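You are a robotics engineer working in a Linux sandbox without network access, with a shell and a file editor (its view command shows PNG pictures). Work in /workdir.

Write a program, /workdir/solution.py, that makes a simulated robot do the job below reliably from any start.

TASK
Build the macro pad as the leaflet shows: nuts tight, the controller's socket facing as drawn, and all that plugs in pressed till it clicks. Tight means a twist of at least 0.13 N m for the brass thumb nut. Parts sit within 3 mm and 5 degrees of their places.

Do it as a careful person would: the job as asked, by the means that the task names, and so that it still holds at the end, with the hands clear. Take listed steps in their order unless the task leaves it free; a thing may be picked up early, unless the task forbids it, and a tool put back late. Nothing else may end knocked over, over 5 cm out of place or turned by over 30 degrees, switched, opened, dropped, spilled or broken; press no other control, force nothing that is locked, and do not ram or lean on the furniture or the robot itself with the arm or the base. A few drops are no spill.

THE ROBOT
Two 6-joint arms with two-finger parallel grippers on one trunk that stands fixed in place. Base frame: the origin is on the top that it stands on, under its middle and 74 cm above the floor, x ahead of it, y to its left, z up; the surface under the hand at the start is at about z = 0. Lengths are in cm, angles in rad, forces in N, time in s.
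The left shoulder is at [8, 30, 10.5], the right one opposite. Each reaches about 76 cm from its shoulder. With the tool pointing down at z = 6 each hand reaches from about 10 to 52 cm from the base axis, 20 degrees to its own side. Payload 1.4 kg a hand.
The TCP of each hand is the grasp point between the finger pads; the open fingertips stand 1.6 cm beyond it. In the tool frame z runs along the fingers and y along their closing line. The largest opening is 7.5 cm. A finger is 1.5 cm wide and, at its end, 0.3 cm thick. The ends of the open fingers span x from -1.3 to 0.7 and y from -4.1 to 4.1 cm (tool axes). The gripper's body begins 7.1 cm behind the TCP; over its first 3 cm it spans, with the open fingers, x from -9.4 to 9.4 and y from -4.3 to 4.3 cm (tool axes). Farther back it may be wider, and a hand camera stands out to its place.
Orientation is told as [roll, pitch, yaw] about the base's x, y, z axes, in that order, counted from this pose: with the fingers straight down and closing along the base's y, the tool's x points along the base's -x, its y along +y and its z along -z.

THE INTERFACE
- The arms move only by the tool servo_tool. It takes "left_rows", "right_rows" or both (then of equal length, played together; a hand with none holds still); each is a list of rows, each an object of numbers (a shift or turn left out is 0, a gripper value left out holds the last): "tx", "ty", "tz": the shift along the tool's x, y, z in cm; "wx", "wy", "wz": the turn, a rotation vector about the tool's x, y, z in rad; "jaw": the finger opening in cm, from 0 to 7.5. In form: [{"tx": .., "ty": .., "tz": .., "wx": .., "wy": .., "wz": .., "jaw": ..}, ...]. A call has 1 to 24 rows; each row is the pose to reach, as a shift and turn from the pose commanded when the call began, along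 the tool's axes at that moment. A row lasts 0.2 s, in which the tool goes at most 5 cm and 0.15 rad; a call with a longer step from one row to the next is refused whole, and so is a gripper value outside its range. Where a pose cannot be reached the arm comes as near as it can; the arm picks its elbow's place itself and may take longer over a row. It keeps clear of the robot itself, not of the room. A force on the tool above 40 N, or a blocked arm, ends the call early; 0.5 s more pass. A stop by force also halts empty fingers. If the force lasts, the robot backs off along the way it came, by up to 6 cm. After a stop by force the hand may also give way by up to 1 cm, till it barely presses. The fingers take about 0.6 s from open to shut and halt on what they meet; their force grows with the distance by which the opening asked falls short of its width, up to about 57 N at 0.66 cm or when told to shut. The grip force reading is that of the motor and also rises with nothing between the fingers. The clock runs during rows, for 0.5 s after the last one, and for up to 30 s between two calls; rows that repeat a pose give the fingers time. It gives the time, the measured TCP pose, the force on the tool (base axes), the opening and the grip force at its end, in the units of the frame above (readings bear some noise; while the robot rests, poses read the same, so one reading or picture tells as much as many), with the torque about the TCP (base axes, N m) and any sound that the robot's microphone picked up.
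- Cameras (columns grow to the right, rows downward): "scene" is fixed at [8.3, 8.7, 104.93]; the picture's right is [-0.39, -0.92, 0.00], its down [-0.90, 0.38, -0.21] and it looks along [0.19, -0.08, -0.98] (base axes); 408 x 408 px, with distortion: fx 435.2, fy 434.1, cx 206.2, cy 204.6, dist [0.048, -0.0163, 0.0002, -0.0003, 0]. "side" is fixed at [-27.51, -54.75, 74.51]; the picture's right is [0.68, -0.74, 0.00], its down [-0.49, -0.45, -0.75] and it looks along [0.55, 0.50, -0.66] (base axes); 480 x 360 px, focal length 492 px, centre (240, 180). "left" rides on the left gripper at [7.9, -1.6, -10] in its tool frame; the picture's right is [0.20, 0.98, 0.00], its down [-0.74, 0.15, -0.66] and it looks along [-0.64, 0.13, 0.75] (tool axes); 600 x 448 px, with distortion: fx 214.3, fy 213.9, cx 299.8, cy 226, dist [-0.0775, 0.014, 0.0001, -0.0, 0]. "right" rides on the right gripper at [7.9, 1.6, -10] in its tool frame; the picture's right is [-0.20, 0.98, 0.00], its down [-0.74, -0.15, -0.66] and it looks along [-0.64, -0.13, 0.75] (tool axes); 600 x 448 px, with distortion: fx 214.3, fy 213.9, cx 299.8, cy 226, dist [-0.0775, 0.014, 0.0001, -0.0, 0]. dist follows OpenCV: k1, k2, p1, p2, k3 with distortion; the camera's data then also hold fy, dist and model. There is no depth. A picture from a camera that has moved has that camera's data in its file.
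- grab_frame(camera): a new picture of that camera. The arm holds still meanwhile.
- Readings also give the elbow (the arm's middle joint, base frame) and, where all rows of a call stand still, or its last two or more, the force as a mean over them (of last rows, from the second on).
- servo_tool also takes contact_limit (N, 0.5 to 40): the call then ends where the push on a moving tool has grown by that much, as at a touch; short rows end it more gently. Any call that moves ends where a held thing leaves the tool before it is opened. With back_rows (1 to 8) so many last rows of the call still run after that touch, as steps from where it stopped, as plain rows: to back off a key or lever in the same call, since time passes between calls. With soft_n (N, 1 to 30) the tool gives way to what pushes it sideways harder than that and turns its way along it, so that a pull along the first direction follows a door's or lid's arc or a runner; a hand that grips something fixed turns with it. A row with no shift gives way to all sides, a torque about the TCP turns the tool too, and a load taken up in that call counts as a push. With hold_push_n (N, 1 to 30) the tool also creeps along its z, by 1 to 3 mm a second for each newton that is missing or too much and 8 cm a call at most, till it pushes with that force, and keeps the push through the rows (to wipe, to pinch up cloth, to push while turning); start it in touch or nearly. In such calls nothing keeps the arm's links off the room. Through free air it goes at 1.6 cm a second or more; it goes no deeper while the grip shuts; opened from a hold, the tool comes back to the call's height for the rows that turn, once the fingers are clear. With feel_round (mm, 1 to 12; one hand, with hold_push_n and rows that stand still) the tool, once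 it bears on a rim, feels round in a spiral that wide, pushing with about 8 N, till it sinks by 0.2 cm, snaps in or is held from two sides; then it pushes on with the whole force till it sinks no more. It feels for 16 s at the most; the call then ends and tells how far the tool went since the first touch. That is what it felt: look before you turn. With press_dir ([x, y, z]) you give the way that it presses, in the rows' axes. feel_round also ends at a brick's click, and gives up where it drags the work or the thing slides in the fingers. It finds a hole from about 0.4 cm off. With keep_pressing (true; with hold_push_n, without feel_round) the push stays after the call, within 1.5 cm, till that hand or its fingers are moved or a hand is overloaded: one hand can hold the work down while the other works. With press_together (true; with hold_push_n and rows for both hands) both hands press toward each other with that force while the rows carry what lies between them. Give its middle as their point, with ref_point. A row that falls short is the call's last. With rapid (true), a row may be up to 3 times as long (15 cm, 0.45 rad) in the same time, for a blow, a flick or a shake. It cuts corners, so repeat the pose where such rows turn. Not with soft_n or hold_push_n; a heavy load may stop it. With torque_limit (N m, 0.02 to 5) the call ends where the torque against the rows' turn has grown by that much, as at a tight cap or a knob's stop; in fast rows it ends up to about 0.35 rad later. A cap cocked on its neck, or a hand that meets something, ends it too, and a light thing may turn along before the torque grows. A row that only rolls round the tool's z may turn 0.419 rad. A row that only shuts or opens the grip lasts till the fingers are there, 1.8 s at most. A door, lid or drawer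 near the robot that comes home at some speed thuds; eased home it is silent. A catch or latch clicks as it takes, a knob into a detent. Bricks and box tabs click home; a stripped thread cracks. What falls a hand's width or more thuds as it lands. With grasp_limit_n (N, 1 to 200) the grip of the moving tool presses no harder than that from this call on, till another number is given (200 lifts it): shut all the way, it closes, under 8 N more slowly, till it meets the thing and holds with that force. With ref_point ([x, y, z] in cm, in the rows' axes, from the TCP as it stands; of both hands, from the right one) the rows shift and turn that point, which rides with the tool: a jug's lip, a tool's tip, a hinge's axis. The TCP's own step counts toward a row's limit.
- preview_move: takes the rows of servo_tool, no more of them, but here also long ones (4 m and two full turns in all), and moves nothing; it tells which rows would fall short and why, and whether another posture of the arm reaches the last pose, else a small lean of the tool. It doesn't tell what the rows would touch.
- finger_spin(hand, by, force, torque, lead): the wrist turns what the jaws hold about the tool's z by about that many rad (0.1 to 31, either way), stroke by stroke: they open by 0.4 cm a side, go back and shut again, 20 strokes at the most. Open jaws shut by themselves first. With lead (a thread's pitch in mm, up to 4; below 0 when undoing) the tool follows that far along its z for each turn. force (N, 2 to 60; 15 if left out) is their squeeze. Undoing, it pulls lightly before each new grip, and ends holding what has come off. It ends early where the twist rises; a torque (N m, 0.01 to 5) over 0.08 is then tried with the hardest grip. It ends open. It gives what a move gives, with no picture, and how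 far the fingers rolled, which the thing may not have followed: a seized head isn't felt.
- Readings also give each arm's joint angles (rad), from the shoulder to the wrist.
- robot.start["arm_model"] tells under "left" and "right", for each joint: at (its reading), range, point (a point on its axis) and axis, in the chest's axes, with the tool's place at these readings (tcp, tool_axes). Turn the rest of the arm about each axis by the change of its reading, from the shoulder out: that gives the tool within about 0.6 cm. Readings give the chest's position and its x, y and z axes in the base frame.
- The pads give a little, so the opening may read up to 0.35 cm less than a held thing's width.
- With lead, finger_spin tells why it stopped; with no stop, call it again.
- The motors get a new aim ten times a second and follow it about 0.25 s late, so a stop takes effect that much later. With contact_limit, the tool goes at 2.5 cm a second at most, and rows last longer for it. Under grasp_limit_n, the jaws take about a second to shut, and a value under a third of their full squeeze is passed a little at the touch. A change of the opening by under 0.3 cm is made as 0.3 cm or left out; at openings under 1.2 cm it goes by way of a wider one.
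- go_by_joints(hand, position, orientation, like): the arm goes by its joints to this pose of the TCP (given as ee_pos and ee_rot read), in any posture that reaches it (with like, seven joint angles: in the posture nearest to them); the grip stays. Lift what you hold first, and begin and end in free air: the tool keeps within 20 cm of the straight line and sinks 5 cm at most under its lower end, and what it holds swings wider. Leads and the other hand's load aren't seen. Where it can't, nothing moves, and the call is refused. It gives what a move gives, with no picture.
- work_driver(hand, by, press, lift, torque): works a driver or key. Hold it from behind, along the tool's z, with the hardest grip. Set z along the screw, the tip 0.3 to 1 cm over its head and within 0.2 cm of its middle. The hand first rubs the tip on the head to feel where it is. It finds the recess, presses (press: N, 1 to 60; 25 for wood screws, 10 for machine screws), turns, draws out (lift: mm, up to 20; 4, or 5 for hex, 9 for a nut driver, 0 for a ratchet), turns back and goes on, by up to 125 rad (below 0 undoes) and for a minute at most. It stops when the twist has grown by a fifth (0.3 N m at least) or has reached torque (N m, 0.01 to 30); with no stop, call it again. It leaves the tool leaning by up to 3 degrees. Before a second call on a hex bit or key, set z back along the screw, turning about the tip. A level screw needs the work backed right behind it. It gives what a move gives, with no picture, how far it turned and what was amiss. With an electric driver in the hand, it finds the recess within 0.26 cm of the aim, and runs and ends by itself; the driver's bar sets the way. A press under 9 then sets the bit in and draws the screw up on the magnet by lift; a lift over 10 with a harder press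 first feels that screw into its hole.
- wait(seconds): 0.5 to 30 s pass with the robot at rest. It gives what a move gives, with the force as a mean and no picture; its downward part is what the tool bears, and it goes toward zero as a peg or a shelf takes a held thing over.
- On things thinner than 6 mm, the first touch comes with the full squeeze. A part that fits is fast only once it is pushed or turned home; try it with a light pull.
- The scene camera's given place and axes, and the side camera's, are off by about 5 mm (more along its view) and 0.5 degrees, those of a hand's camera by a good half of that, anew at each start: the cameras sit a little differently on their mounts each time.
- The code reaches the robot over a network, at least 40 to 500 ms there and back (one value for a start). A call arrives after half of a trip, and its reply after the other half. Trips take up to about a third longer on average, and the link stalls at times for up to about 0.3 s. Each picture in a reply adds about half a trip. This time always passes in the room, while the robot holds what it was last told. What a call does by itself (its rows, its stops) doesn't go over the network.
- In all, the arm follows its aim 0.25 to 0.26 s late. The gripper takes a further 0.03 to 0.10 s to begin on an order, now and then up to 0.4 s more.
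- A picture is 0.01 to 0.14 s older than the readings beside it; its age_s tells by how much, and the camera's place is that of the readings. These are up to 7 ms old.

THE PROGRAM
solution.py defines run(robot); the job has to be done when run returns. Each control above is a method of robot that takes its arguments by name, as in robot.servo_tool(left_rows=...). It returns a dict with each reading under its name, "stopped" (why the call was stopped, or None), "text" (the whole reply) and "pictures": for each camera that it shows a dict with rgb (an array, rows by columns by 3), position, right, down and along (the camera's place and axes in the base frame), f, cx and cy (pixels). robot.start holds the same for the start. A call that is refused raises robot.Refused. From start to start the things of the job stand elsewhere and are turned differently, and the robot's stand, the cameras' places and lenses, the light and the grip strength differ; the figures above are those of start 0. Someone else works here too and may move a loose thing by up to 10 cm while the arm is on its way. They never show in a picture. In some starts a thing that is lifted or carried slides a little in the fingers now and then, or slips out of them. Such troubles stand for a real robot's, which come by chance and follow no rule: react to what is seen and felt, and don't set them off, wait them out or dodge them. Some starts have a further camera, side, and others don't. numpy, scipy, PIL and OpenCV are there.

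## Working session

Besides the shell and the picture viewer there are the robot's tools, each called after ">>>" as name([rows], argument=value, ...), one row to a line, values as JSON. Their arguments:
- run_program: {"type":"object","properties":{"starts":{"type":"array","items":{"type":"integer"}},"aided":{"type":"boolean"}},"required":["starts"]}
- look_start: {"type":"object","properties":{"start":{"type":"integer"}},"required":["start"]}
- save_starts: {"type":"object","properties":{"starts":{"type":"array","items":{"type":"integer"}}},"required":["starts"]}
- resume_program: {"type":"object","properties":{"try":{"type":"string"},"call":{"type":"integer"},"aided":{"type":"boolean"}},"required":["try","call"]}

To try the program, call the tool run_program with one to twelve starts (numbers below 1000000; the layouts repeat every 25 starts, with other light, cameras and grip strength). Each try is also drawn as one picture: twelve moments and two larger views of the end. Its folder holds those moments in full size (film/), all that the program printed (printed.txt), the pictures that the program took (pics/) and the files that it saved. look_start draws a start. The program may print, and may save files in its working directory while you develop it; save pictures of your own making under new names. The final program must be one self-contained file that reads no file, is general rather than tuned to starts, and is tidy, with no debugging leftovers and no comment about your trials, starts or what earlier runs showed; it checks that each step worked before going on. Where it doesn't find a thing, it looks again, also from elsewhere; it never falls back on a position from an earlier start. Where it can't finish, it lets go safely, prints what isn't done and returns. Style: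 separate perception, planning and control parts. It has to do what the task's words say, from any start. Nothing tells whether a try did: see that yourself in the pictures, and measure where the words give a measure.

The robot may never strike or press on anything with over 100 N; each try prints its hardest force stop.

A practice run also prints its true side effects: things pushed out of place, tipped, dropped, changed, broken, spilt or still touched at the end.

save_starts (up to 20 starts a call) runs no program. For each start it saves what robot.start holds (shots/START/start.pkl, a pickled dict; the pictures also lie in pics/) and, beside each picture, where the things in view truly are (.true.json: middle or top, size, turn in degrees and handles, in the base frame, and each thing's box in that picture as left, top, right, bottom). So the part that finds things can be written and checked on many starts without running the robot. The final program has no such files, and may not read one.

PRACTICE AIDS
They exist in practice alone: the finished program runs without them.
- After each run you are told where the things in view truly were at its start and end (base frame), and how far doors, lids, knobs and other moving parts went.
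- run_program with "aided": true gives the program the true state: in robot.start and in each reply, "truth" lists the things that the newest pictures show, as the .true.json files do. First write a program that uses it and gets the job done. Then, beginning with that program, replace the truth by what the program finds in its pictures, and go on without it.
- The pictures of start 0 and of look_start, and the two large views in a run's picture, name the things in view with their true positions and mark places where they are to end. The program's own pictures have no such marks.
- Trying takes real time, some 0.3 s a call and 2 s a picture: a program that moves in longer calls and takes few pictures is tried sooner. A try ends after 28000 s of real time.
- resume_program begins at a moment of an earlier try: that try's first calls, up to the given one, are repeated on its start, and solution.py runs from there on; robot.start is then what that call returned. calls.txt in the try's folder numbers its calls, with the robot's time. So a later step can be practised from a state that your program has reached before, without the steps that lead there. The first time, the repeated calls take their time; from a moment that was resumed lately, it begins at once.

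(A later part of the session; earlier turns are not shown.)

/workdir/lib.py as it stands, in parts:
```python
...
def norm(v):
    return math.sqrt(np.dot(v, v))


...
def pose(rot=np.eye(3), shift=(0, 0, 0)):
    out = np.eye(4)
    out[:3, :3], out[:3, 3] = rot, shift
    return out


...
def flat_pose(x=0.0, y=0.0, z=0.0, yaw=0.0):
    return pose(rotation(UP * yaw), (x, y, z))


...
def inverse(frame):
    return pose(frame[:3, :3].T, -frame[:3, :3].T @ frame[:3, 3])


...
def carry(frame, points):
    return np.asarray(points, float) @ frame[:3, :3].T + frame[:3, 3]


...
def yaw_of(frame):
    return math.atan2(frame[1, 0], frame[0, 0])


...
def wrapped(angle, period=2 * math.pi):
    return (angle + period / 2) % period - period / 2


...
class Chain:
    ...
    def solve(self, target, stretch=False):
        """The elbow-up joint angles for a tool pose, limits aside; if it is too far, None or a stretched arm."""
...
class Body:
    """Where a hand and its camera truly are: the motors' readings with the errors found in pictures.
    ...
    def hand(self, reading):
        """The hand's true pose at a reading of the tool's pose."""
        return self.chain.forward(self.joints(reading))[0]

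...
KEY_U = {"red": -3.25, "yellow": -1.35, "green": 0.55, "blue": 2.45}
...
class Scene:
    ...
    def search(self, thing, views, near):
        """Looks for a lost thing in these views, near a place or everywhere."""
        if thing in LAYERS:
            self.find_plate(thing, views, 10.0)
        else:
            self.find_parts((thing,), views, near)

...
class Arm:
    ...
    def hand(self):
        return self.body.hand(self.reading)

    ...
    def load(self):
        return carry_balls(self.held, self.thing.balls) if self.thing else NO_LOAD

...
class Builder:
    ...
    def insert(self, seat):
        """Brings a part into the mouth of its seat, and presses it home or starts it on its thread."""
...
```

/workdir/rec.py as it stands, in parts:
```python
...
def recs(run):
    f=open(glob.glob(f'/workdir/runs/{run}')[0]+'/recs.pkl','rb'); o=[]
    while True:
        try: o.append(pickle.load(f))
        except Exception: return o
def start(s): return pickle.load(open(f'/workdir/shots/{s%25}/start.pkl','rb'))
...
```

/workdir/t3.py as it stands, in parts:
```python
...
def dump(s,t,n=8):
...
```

View /workdir/v/a.png

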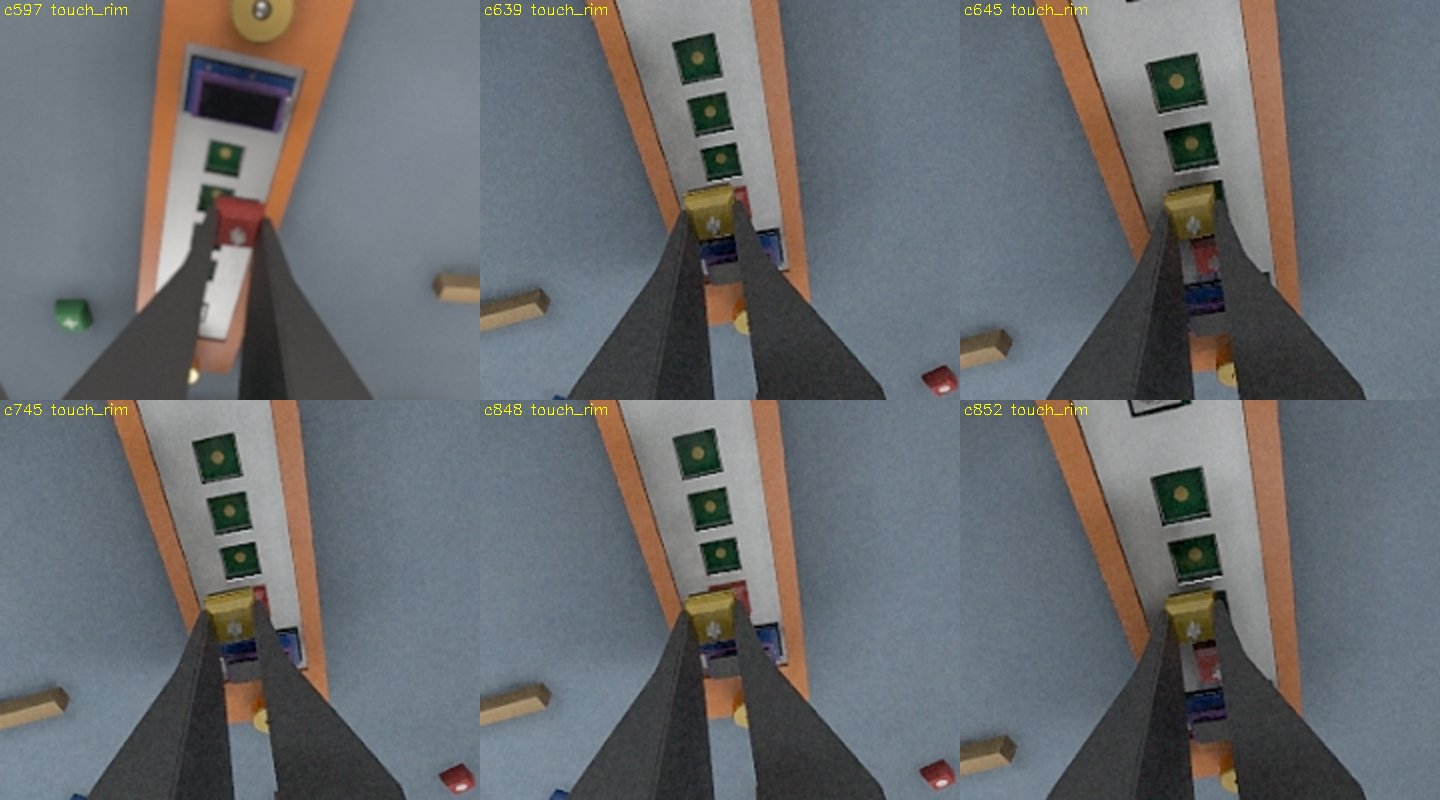

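```bash
cd /workdir && cat rec.py | head -50; grep -n "class SeatSearch" -A48 src/*.py | cut -d- -f2- | cut -c1-170; grep -n "def tb\|def versus\|true-bel" -B6 -A6 devtail.py | head -60
```

```text
from lib import *
from dev import *
np.set_printoptions(suppress=True,linewidth=200,precision=2)
NAMED={t.name:t for t in LAYERS+PARTS}; NAMED.update({f'{p.name}#{i}': t for p in PARTS for i, t in enumerate(p.toppled)})
def recs(run):
    f=open(glob.glob(f'/workdir/runs/{run}')[0]+'/recs.pkl','rb'); o=[]
    while True:
        try: o.append(pickle.load(f))
        except Exception: return o
def start(s): return pickle.load(open(f'/workdir/shots/{s%25}/start.pkl','rb'))
def views_of(run, s, calibrated=True):
    """Views of a dev run, rebuilt from its pictures and records"""
    d=glob.glob(f'/workdir/runs/{run}')[0]; R=recs(run); S=start(s)
    fs=sorted((f[:-4] for f in glob.glob(d+'/pics/*.png') if not f.split('/')[-1].startswith('000')),key=lambda f:int(f.split('/')[-1].split('_')[0]))
    B={k:Body(k,S) for k in ('left','right')}; out=[]
    class Lazy:
        def __len__(s): return min(len(R),len(fs))
        def __getitem__(s,i):
            if i>=len(s): raise IndexError
            r=R[i]; b=Body(r['side'],S); b.errors=r['errors']; b.mount=r['mount']; assert fs[i].endswith(r['side'])
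            v=View(loadpic(fs[i]),b,r['reading'],r['opening'],r['balls'],r['table']); v.rec=r; v.file=fs[i]; return v
    return Lazy()
src/55_grasps.py:438:class SeatSearch:
439-    """Where a seat may be, given the places at which the part has dipped before and those at which it has not sunk."""
440-
441-    def __init__(self, middle, dips):
442-        span = np.arange(-0.7, 0.71, 0.03)
443-        self.places = np.stack(np.meshgrid(span, span), -1) + middle
444-        guesses = [(middle, 0.08), (middle, 0.18)] + [(dip, 0.07) for dip in dips]
445-        self.chance = sum(np.exp(-((self.places - place) ** 2).sum(-1) / (2 * spread ** 2)) / spread ** 2 for place, spread in guesses)
446-
447-    def missed(self, place):
448-        self.chance *= 1 - 0.85 * np.exp(-(np.linalg.norm(self.places - place, axis=-1) / 0.1) ** 4)
449-
450-    def best(self):
451-        return self.places.reshape(-1, 2)[cv2.GaussianBlur(self.chance, (0, 0), 2.5).argmax()]
452-
453-
14-    n = TN.get(thing.name, thing.name.replace(' switch', ' key switch'))
15-    c = [t for t in D.truth if n in t['name']]
16-    if not c: return 'true ?'
17-    t = min(c, key=lambda t: norm(np.array(t['centre']) - near[:3, 3]))
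18-    mid = (thing.corners[:, 2].min() * (thing in LAYERS) + max(thing.relief(np.zeros(3), 20), 1.5 * ('switch' in thing.name and thing not in LAYERS), 1.2 * (thing is CONTROLLER))) / 2
19-    d = np.array(t['centre']) - carry(near, [0, 0, mid])
20:    return f"true-bel {d} dy{wrapped(t['yaw'] - np.degrees(yaw_of(near)), 360 / (thing.turns or 3600)):.0f} tilt{t['tilt']}"
21-NAMED = {t.name: t for t in LAYERS + PARTS}
22-NAMED.update({f'{p.name}#{i}': t for p in PARTS for i, t in enumerate(p.toppled)}); KEYS = {t: k for k, t in NAMED.items()}
23-class Pk(pickle.Pickler):
24-    def persistent_id(self, o):
25-        if isinstance(o, (Plate, Part)): return KEYS[o]
26-        if isinstance(o, Spy): return 'robot'
```

```bash
cd /workdir && cat src/60_arm.py
```

```text
# ================================================================ control: one arm

ROW_KEYS = ("tx", "ty", "tz", "wx", "wy", "wz")


class Trouble(Exception):
    """A step did not work."""


class NoWay(Trouble):
    """A hand can't get to a pose."""


class Slip(Trouble):
    """What a hand held has left its fingers."""


class Arm:
    """One arm, moved to true poses of its hand."""

    def __init__(self, robot, side):
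        self.robot, self.side = robot, side
        self.body = Body(side, robot.start)
        self.other = None
        self.thing = self.grasp = self.held = None      # what it holds, how, and that thing's pose in the hand's frame
        self.clicks = 0                                 # how many were heard during its moves, less the pops that undo one
        self.fell_short = False                         # whether its last move ended before its last row
        self.stuck = False                              # whether it could not go on along its last way
        self.table_colour = None
        self._note(robot.start)

    def _note(self, reply):
        self.reading, self.opening = read_pose(reply, self.side), reply[self.side + "_width"]
        self.squeeze = reply[self.side + "_finger_force"]

    @property
    def hand(self):
        return self.body.hand(self.reading)

    @property
    def load(self):
        return carry_balls(self.held, self.thing.balls) if self.thing else NO_LOAD

    def grips(self):
        """Whether the fingers stand as far apart as they do on the thing of its grasp."""
        return -0.25 - self.grasp.play < self.opening - self.grasp.width < 0.25

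    def balls(self):
        joints = self.body.joints(self.reading)
        return np.vstack([self.body.arm_balls(joints), self.body.hand_balls(joints),
                          carry_balls(self.hand, finger_balls(self.opening))])

    def view_of(self, picture):
        balls = np.vstack([self.body.arm_balls(self.body.joints(self.reading)), self.other.balls(), MAST])
        view = View(picture, self.body, self.reading, self.opening, balls, self.table_colour)
        self.table_colour = view.table
        return view

    def look(self):
        return self.view_of(self.robot.grab_frame(camera=self.side)["pictures"][self.side])

    def play(self, rows, **options):
        """Plays rows; True if a limit on the torque ended them."""
        try:
            reply = self.robot.servo_tool(**{self.side + "_rows": rows}, **options)
        except self.robot.Refused as refusal:
            raise Trouble(f"a move was refused: {refusal}")
        self._note(reply)
        released = "left the tool" in (reply["stopped"] or "") and not self.thing
        self.fell_short = "out of reach" in reply["text"] or released
        heard = " ".join(line for line in reply["text"].splitlines() if "heard" in line)
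        self.clicks += heard.count("snap") + heard.count("click") - heard.count("pop")
        if self.thing and not self.grips():
            raise Slip(f"the {self.thing.name} has slipped")
        if "leant" in reply["text"]:
            raise Trouble("the arm has met something")
        limited = "torque_limit" in options and "torque" in (reply["stopped"] or "")
        if reply["stopped"] and not limited and not released:
            raise Trouble(reply["stopped"])
        return limited

    def _row(self, reading, jaw):
        row = dict(zip(ROW_KEYS, twist_of(inverse(self.reading) @ reading).tolist()))
        return row if jaw is None else dict(row, jaw=float(jaw))

    def follow(self, hands, jaw=None, stride=4.2, **options):
        """Moves the hand through these poses; the fingers go to the jaw once it has reached the first."""
        steps, last = [], self.reading
        for index, goal in enumerate(map(self.body.reading_for, hands)):
            gap = twist_of(inverse(last) @ goal)
            count = math.ceil(max(norm(gap[:3]) / stride, norm(gap[3:]) / 0.146, 0.5))
            steps += [(blend(last, goal, (i + 1) / count), jaw if index else None) for i in range(count)]
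            last = goal
        shortfalls = 0
        while steps:
            gap = twist_of(inverse(self.reading) @ steps[0][0])
            count = math.ceil(max(norm(gap[:3]) / 4.9, norm(gap[3:]) / 0.148))
            steps[:0] = [(blend(self.reading, steps[0][0], i / count), None) for i in range(1, count)]
            count = next((i for i, (step, _) in enumerate(steps[:24]) if norm(turn_vector(inverse(self.reading) @ step)) > 3.0), 24)
            self.play([self._row(*step) for step in steps[:count]], **options)
            misses = [norm(twist_of(inverse(self.reading) @ step) * [1, 1, 1, 5, 5, 5]) for step, _ in steps[:count]]
            reached = np.argmin(misses) if self.fell_short else len(misses) - 1
            steps, shortfalls = steps[reached + 1:], shortfalls + self.fell_short
            self.stuck = misses[reached] > 4.5 or shortfalls > 8
            if self.stuck:
                raise Trouble("the arm did not get there")

    def swing(self, hand):
        """Goes to a pose by a way that the robot finds itself."""
        reading, self.stuck = self.body.reading_for(hand), False
        turn = Rotation.from_matrix(reading[:3, :3] @ TOOL_DOWN.T).as_euler("xyz")
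        try:
            self._note(self.robot.go_by_joints(hand=self.side, position=reading[:3, 3].tolist(), orientation=turn.tolist(),
                                               like=np.insert(self.body.chain.solve(reading), 2, 0).tolist()))
        except self.robot.Refused as refusal:
            raise Trouble(f"a move was refused: {refusal}")

    def may_follow(self, hands, way=()):
        """Whether the robot's own check lets the hand follow these poses, once it has come along a way."""
        way = way[::-math.ceil(len(way) / 16) or 1][::-1]
        gaps = np.array([twist_of(inverse(self.reading) @ self.body.reading_for(hand)) for hand in [*way, *hands]])
        for last, turn in zip(gaps[:, 3:], gaps[1:, 3:]):
            if norm(turn - last) > math.pi:      # it has gone past half a turn
                turn -= 2 * math.pi * unit(turn)
        rows = [dict(zip(ROW_KEYS, gap)) for gap in gaps.tolist()]
        try:
            text = self.robot.preview_move(**{self.side + "_rows": rows})["text"]
        except self.robot.Refused:
            return False
        short = re.search(r"fall short: [^(]*?(\d+) \(", text)
        return not (short and int(short[1]) > len(way) and "robot's body" in text)

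    def miss(self, hand, lever=3.0):
        """How far the hand is from a pose, counting a turn by what it does at the lever's end."""
        gap = twist_of(inverse(self.hand) @ hand)
        return math.hypot(norm(gap[:3]), lever * norm(gap[3:]))

    def settle(self, hand, within=0.12, lever=3.0, tries=3):
        """Corrects the hand's pose till it is near enough."""
        for _ in range(tries):
            if self.miss(hand, lever) > within:
                self.follow([hand], stride=1.5)

    def set_jaw(self, opening, **options):
        self.play([{"jaw": float(opening)}], **options)

    def press(self, force, twist=0.0):
        """Goes straight down till the hand pushes with this force, twisting to and fro meanwhile."""
        rows = [{"wz": twist * way} for way in (0, 1, 1, -1, -1, 0)] if twist else [{}] * 4
        self.play(rows, hold_push_n=force, press_dir=(-self.hand[2, :3]).tolist())

    def nudge(self, shifts, **options):
        """Shifts the hand's aim, one row for each shift (base axes, all from the present aim)."""
        self.play([dict(zip(ROW_KEYS, (self.hand[:3, :3].T @ shift).tolist())) for shift in np.array(shifts, float)], **options)

    def drag(self, shift, force):
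        """Moves the hand by a level shift while it pushes down with this force."""
        shares = np.linspace(0, 1, math.ceil(norm(shift) / 0.4) + 1)[1:]
        self.nudge(np.outer(shares, shift), hold_push_n=force, press_dir=(-self.hand[2, :3]).tolist())

    def twirl(self, place, yaw, jaw, step, **options):
        """Sets the fingers, then turns the upright hand at a place to a yaw; True if a limit on the torque ended that."""
        start = hand_yaw(self.hand)
        turn = wrapped(yaw - start)
        hands = [tool_pose(place, start + turn * share) for share in np.linspace(0, 1, math.ceil(abs(turn) / step) + 1)[1:]]
        pause = [] if jaw is None else [{"jaw": jaw}] * 3
        return self.play(pause + [self._row(self.body.reading_for(hand), None) for hand in hands], **options)
```

```bash
cd /workdir && cat > tmp/s108.py <<'E'
import sys; sys.path.insert(0,'/workdir')
from rec import *
R=recs('066_start108'); print(R[0].keys())
for r in R:
    if r['where']=='touch_rim' and r['thing'] and 'switch' in r['thing'] and r['call']<1130:
        T={t['name']:t for t in r['truth']}
        col=r['thing'].split()[0]
        sw=T.get(col+' key switch'); pl=T.get('macro pad switch plate')
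        if not sw or not pl: print(r['call'],'no truth'); continue
        pad=r['pad']; yaw=np.radians(pl['yaw']); 
        if abs(wrapped(yaw-yaw_of(pad)))>1.5: yaw+=np.pi
        P=flat_pose(pl['centre'][0],pl['centre'][1],0,yaw)
        true=carry(inverse(P),sw['centre'])-[KEY_U[col],0,0]
        b=Body(r['side'],start(108)); b.errors=r['errors']; b.mount=r['mount']
        bel=carry(inverse(pad),(b.hand(r['reading'])@r['held'])[:3,3])-[KEY_U[col],0,0]
        print(r['call'],r['side'],col,'true',true,'bel',bel,'diff',true-bel,'yaw',sw['yaw'],pl['yaw'],'tilt',sw['tilt'], pl['centre'])
E
python3 tmp/s108.py
```

```text
dict_keys(['call', 'side', 'reading', 'opening', 'errors', 'mount', 'balls', 'table', 'thing', 'held', 'top', 'pad', 'truth', 'step', 'where'])
597 left red true [0.05 0.46 5.9 ] bel [0.01 0.51 5.07] diff [ 0.05 -0.05  0.83] yaw -7.0 -98.0 tilt 4 [23.9, -9.4, 1.6]
603 left red true [0.08 0.26 2.5 ] bel [-0.04  0.4   1.68] diff [ 0.12 -0.14  0.82] yaw -7.0 -98.0 tilt 4 [23.9, -9.4, 1.6]
639 right yellow true [0.22 0.14 5.5 ] bel [0.04 0.23 4.57] diff [ 0.18 -0.08  0.93] yaw -7.0 -98.0 tilt 2 [23.9, -9.4, 1.6]
645 right yellow true [0.09 0.33 2.5 ] bel [-0.02  0.4   1.56] diff [ 0.11 -0.07  0.94] yaw -7.0 -98.0 tilt 2 [23.9, -9.4, 1.6]
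661 right yellow true [ 0.54 -0.01  4.9 ] bel [ 0.17 -0.07  3.98] diff [0.37 0.06 0.92] yaw -6.0 -98.0 tilt 2 [23.9, -9.4, 1.6]
667 right yellow true [-0.01 -0.39  2.5 ] bel [-0.2  -0.36  1.57] diff [ 0.19 -0.03  0.93] yaw -5.0 -98.0 tilt 2 [23.9, -9.4, 1.6]
683 right yellow true [0.42 0.17 4.8 ] bel [0.22 0.29 3.83] diff [ 0.2  -0.11  0.97] yaw -9.0 -98.0 tilt 1 [23.9, -9.4, 1.6]
689 right yellow true [0.19 0.34 2.5 ] bel [0.01 0.44 1.54] diff [ 0.18 -0.09  0.96] yaw -9.0 -98.0 tilt 1 [23.9, -9.4, 1.6]
705 right yellow true [ 0.26 -0.15  4.9 ] bel [-0.01 -0.12  3.94] diff [ 0.28 -0.03  0.96] yaw -8.0 -98.0 tilt 1 [23.9, -9.4, 1.6]
711 right yellow true [ 0.2  -0.46  2.5 ] bel [ 0.01 -0.32  1.52] diff [ 0.19 -0.15  0.98] yaw -7.0 -98.0 tilt 1 [23.9, -9.4, 1.6]
745 right yellow true [0.12 0.13 5.7 ] bel [0.02 0.25 4.89] diff [ 0.1  -0.12  0.81] yaw 83.0 -98.0 tilt 3 [23.9, -9.4, 1.6]
751 right yellow true [0.19 0.34 2.5 ] bel [-0.01  0.37  1.73] diff [ 0.2  -0.03  0.77] yaw 83.0 -98.0 tilt 3 [23.9, -9.4, 1.6]
767 right yellow true [ 0.3  -0.45  5.  ] bel [-0.02 -0.44  4.02] diff [ 0.33 -0.01  0.98] yaw 85.0 -98.0 tilt 3 [23.9, -9.4, 1.6]
773 right yellow true [ 0.19 -0.37  2.5 ] bel [-0.07 -0.28  1.56] diff [ 0.26 -0.08  0.94] yaw 85.0 -98.0 tilt 3 [23.9, -9.4, 1.6]
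789 right yellow true [0.3  0.26 4.9 ] bel [0.07 0.36 3.9 ] diff [ 0.23 -0.1   1.  ] yaw 81.0 -98.0 tilt 2 [23.9, -9.4, 1.6]
795 right yellow true [0.18 0.44 2.5 ] bel [-0.06  0.46  1.54] diff [ 0.23 -0.02  0.96] yaw 81.0 -98.0 tilt 2 [23.9, -9.4, 1.6]
811 right yellow true [ 0.5  -0.42  4.9 ] bel [ 0.17 -0.44  3.95] diff [0.33 0.02 0.95] yaw 83.0 -98.0 tilt 2 [23.9, -9.4, 1.6]
815 right yellow true [ 0.2  -0.46  2.5 ] bel [-0.02 -0.45  1.54] diff [ 0.22 -0.02  0.96] yaw 83.0 -98.0 tilt 2 [23.9, -9.4, 1.6]
848 right yellow true [0.01 0.22 5.9 ] bel [-0.1   0.33  5.09] diff [ 0.1  -0.12  0.81] yaw 83.0 -98.0 tilt 1 [23.9, -9.4, 1.6]
852 right yellow true [0.29 0.36 2.5 ] bel [0.2  0.45 1.73] diff [ 0.09 -0.09  0.77] yaw 83.0 -98.0 tilt 0 [23.9, -9.4, 1.6]
868 right yellow true [ 0.47 -0.22  5.  ] bel [ 0.22 -0.17  4.03] diff [ 0.25 -0.05  0.97] yaw 84.0 -98.0 tilt 0 [23.9, -9.4, 1.6]
872 right yellow true [ 0.3  -0.45  2.5 ] bel [ 0.03 -0.43  1.55] diff [ 0.27 -0.02  0.95] yaw 85.0 -98.0 tilt 0 [23.9, -9.4, 1.6]
888 right yellow true [0.49 0.38 4.8 ] bel [0.37 0.45 3.84] diff [ 0.12 -0.06  0.96] yaw 81.0 -98.0 tilt 0 [23.9, -9.4, 1.6]
894 right yellow true [0.5  0.28 2.5 ] bel [0.23 0.23 1.56] diff [0.27 0.05 0.94] yaw 81.0 -98.0 tilt 0 [23.9, -9.4, 1.6]
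910 right yellow true [ 0.39 -0.34  4.8 ] bel [ 0.16 -0.21  3.89] diff [ 0.23 -0.13  0.91] yaw 83.0 -98.0 tilt 0 [23.9, -9.4, 1.6]
916 right yellow true [ 0.29 -0.35  2.5 ] bel [ 0.06 -0.31  1.55] diff [ 0.23 -0.04  0.95] yaw 83.0 -98.0 tilt 0 [23.9, -9.4, 1.6]
955 right yellow true [0.01 0.22 5.9 ] bel [-0.14  0.25  5.05] diff [ 0.15 -0.03  0.85] yaw -6.0 -98.0 tilt 1 [23.9, -9.4, 1.6]
961 right yellow true [0.19 0.34 2.5 ] bel [0.01 0.41 1.72] diff [ 0.18 -0.07  0.78] yaw -8.0 -98.0 tilt 1 [23.9, -9.4, 1.6]
977 right yellow true [ 0.39 -0.34  5.  ] bel [ 0.07 -0.3   4.01] diff [ 0.32 -0.04  0.99] yaw -6.0 -98.0 tilt 0 [23.9, -9.4, 1.6]
981 right yellow true [ 0.3  -0.45  2.5 ] bel [ 0.05 -0.4   1.55] diff [ 0.25 -0.05  0.95] yaw -5.0 -98.0 tilt 0 [23.9, -9.4, 1.6]
997 right yellow true [0.39 0.37 4.8 ] bel [0.21 0.46 3.88] diff [ 0.18 -0.09  0.92] yaw -9.0 -98.0 tilt 0 [23.9, -9.4, 1.6]
1002 right yellow true [0.19 0.34 2.5 ] bel [-0.04  0.4   1.54] diff [ 0.23 -0.06  0.96] yaw -10.0 -98.0 tilt 0 [23.9, -9.4, 1.6]
1018 right yellow true [ 0.57 -0.21  4.8 ] bel [ 0.31 -0.15  3.83] diff [ 0.26 -0.06  0.97] yaw -7.0 -98.0 tilt 0 [23.9, -9.4, 1.6]
1024 right yellow true [ 0.09 -0.38  2.5 ] bel [-0.11 -0.28  1.56] diff [ 0.21 -0.1   0.94] yaw -7.0 -98.0 tilt 0 [23.9, -9.4, 1.6]
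1064 right yellow true [0.3  0.26 5.8 ] bel [0.11 0.35 4.92] diff [ 0.19 -0.09  0.88] yaw -7.0 -98.0 tilt 0 [23.9, -9.4, 1.6]
1070 right yellow true [0.09 0.33 2.5 ] bel [-0.05  0.37  1.65] diff [ 0.15 -0.05  0.85] yaw -7.0 -98.0 tilt 0 [23.9, -9.4, 1.6]
1086 right yellow true [ 0.37 -0.24  4.8 ] bel [ 0.09 -0.23  3.86] diff [ 0.29 -0.01  0.94] yaw -6.0 -98.0 tilt 0 [23.9, -9.4, 1.6]
1092 right yellow true [ 0.09 -0.38  2.5 ] bel [-0.12 -0.3   1.54] diff [ 0.21 -0.08  0.96] yaw -5.0 -98.0 tilt 0 [23.9, -9.4, 1.6]
1108 right yellow true [0.23 0.04 4.8 ] bel [-0.03  0.14  3.85] diff [ 0.26 -0.1   0.95] yaw -9.0 -98.0 tilt 0 [23.9, -9.4, 1.6]
1113 right yellow true [0.19 0.34 2.5 ] bel [0.   0.44 1.54] diff [ 0.19 -0.1   0.96] yaw -9.0 -98.0 tilt 0 [23.9, -9.4, 1.6]
```

```bash
cd /workdir && grep -n "rim \|seek \|'home\|home " devtail.py | cut -c1-330; cat > tmp/finds.py <<'E'
import re,glob,numpy as np,pickle
rows=[]
for d in sorted(glob.glob('/workdir/runs/06[2-6]_start*')):
    try: L=open(d+'/log.txt').read().splitlines()
    except: continue
    step=None; side=None; hops=0; yaw=None; fails=0
    for l in L:
        m=re.search(r'===== (\d+) (.*?) \(',l)
        if m: step=(int(m[1]),m[2]); hops=0; fails=0
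        m=re.search(r' take .* (left|right) cost',l)
        if m: side=m[1]
        m=re.search(r' rim .* yaw (-?\d+) ',l)
        if m: yaw=int(m[1])
        m=re.search(r' seek (True|False) (\d+) (.*)',l)
        if m:
            hops+=int(m[2]); 
            if m[1]=='False': fails+=1
            pts=[np.array(p.split(),float) for p in re.findall(r'\[([^\]]*)\]',m[3])]
            if m[1]=='True' and pts: rows.append((d.split('/')[-1],step[0],step[1],side,yaw,hops,fails,pts[-1][:2]))
pickle.dump(rows,open('/workdir/tmp/finds.pkl','wb'))
import collections
for kind,steps in (('nut',(8,10)),('ctrl',(12,)),('disp',(13,)),('sw',(14,15,16,17)),('cap',(18,19,20,21)),('knob',(22,))):
    r=[x for x in rows if x[1] in steps]; o=np.array([x[7] for x in r]); y=np.radians([x[4] for x in r])
    h=np.c_[o[:,0]*np.cos(y)+o[:,1]*np.sin(y),-o[:,0]*np.sin(y)+o[:,1]*np.cos(y)]
    print(kind,len(r),'pad mean',o.mean(0).round(2),'sd',o.std(0).round(2),'hand mean',h.mean(0).round(2),'sd',h.std(0).round(2),'hops pct',np.percentile([x[5] for x in r],[50,75,90,97,100]),'fails',collections.Counter(x[6] for x in r))
E
python3 tmp/finds.py
```

```text
nut 64 pad mean [-0.02 -0.02] sd [0.1 0.1] hand mean [0.08 0.02] sd [0.09 0.07] hops pct [ 2.    4.25  9.   16.1  48.  ] fails Counter({0: 62, 3: 1, 1: 1})
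ctrl 32 pad mean [-0.01  0.  ] sd [0.09 0.09] hand mean [ 0.04 -0.01] sd [0.08 0.09] hops pct [ 2.    4.25 13.4  24.45 57.  ] fails Counter({0: 29, 1: 2, 4: 1})
disp 34 pad mean [0. 0.] sd [0.11 0.1 ] hand mean [0.05 0.03] sd [0.1  0.09] hops pct [ 2.    5.75 13.1  21.06 27.  ] fails Counter({0: 32, 1: 2})
sw 121 pad mean [-0.   -0.02] sd [0.11 0.07] hand mean [ 0.03 -0.01] sd [0.1  0.07] hops pct [ 2.   3.   7.  18.8 63. ] fails Counter({0: 116, 3: 2, 1: 2, 4: 1})
cap 116 pad mean [ 0.02 -0.  ] sd [0.12 0.08] hand mean [0.05 0.  ] sd [0.11 0.08] hops pct [ 1.  1.  2. 15. 16.] fails Counter({0: 110, 1: 6})
knob 26 pad mean [-0.02  0.03] sd [0.13 0.06] hand mean [0.01 0.03] sd [0.13 0.06] hops pct [ 3.    3.    9.   20.25 45.  ] fails Counter({0: 25, 1: 1})
```

```bash
cd /workdir && sed -i 's/06\[2-6\]_start/06[0-6]_start/' tmp/finds.py && python3 tmp/finds.py >/dev/null; cat > tmp/finds2.py <<'E'
import pickle,numpy as np,collections,itertools
rows=pickle.load(open('/workdir/tmp/finds.pkl','rb'))
runs=collections.defaultdict(dict)
for r in rows: runs[r[0]][r[1]]=r
def layer(s): return 'base' if s in (8,10) else 'board' if s in (12,13,22) else 'plate'
def R(y): y=np.radians(y); return np.array([[np.cos(y),-np.sin(y)],[np.sin(y),np.cos(y)]])
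def ev(sl,sa,sp,sn,bias=0.04):
    # GP: offset = layer(pad frame) + arm(hand frame) + pose(arm & yaw alike, pad frame) + noise
    res=[]
    for run in runs.values():
        seq=[run[k] for k in sorted(run)]
        def K(a,b):
            k=np.eye(2)*sl**2*(layer(a[1])==layer(b[1]))
            if a[3]==b[3]:
                k=k+sa**2*R(a[4])@R(b[4]).T
                if abs((a[4]-b[4]+180)%360-180)<30: k=k+sp**2*np.eye(2)
            return k
        mu=lambda a: R(a[4])@[bias,0]
        for i,r in enumerate(seq):
            p=mu(r)
            if i:
                KK=np.block([[K(a,b) for b in seq[:i]] for a in seq[:i]])+sn**2*np.eye(2*i)
                k=np.hstack([K(r,b) for b in seq[:i]])
                p=p+k@np.linalg.solve(KK,np.concatenate([b[7]-mu(b) for b in seq[:i]]))
            res.append(r[7]-p)
    res=np.array(res); return np.sqrt((res**2).mean(0)).round(3), np.percentile(np.linalg.norm(res,axis=1),[50,90,97]).round(2)
print(len(rows))
print('none',ev(0,0,0,0.07,0)); print('bias',ev(0,0,0,0.07))
print('cur',ev(0.07,0,0,0.07,0))
for p in [(0,0.07,0,0.07),(0,0,0.07,0.07),(0.03,0.05,0.03,0.07),(0.03,0.05,0.0,0.07),(0.05,0.05,0.0,0.07),(0.0,0.05,0.0,0.07),(0.04,0.03,0.04,0.07)]: print(p,ev(*p))
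E
python3 tmp/finds2.py
```

```text
393
none (array([0.112, 0.084]), array([0.11, 0.21, 0.28]))
bias (array([0.106, 0.081]), array([0.1 , 0.21, 0.26]))
cur (array([0.087, 0.079]), array([0.08, 0.18, 0.26]))
(0, 0.07, 0, 0.07) (array([0.087, 0.082]), array([0.09, 0.18, 0.24]))
(0, 0, 0.07, 0.07) (array([0.083, 0.077]), array([0.08, 0.17, 0.23]))
(0.03, 0.05, 0.03, 0.07) (array([0.082, 0.076]), array([0.08, 0.17, 0.23]))
(0.03, 0.05, 0.0, 0.07) (array([0.084, 0.076]), array([0.08, 0.17, 0.23]))
(0.05, 0.05, 0.0, 0.07) (array([0.081, 0.075]), array([0.08, 0.17, 0.23]))
(0.0, 0.05, 0.0, 0.07) (array([0.088, 0.08 ]), array([0.09, 0.19, 0.23]))
(0.04, 0.03, 0.04, 0.07) (array([0.081, 0.074]), array([0.08, 0.17, 0.23]))
```

```bash
cd /workdir && cat > tmp/simseek.py <<'E'
import numpy as np,cv2
rng=np.random.default_rng(0)
span=np.arange(-0.7,0.71,0.03); P=np.stack(np.meshgrid(span,span),-1)
def trial(true,old,wide):
    misses=[]; n=0
    for s in range(8):
        t=true+rng.normal(0,0.04,2)
        ch=sum(np.exp(-(P**2).sum(-1)/(2*sp**2))/sp**2 for sp in (0.08,wide))
        for m in misses: ch=ch*(1-old*np.exp(-(np.linalg.norm(P-m,axis=-1)/0.1)**4))
        for h in range(14):
            b=P.reshape(-1,2)[cv2.GaussianBlur(ch,(0,0),2.5).argmax()]+rng.normal(0,0.06,2); n+=1
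            if np.abs(b-t).max()<0.075 and rng.random()<0.75: return n
            m=b+rng.normal(0,0.02,2); misses.append(m)
            ch=ch*(1-0.85*np.exp(-(np.linalg.norm(P-m,axis=-1)/0.1)**4))
    return 120
for old,wide in ((0,.18),(0.3,.18),(0.5,.18),(0.7,.18),(0.5,.22)):
    out=[]
    for r in (0.0,0.1,0.2,0.3,0.4,0.5):
        N=[trial(r*np.array([np.cos(a),np.sin(a)]),old,wide) for a in rng.uniform(0,6.3,150)]
        out.append(f"{np.mean(N):5.1f}/{np.mean(np.array(N)>56):.2f}")
    print(old,wide,out)
E
python3 tmp/simseek.py; grep -n "\.layer" src/*.py devtail.py | cut -c1-160
```

```text
0 0.18 ['  3.3/0.00', '  6.6/0.01', ' 16.6/0.04', ' 63.4/0.51', '109.4/0.89', '120.0/1.00']
0.3 0.18 ['  3.7/0.00', '  6.2/0.00', ' 16.9/0.00', ' 47.2/0.35', ' 91.5/0.85', '116.7/0.98']
0.5 0.18 ['  3.7/0.00', '  6.9/0.00', ' 15.2/0.02', ' 38.0/0.19', ' 78.1/0.80', '108.7/0.96']
0.7 0.18 ['  4.4/0.00', '  7.5/0.01', ' 21.3/0.09', ' 34.0/0.13', ' 61.5/0.54', ' 92.8/0.87']
0.5 0.22 ['  3.1/0.00', '  6.9/0.00', ' 19.2/0.06', ' 36.3/0.18', ' 68.9/0.58', '100.8/0.91']
src/25_kit.py:187:        self.part, self.layer = part, layer      # the layer that carries it
src/70_job.py:271:        fitter, finds = Fitter(self.handler, arm, seat, target, np.median(self.errors[arm][-7:])), self.finds[seat.layer]
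```

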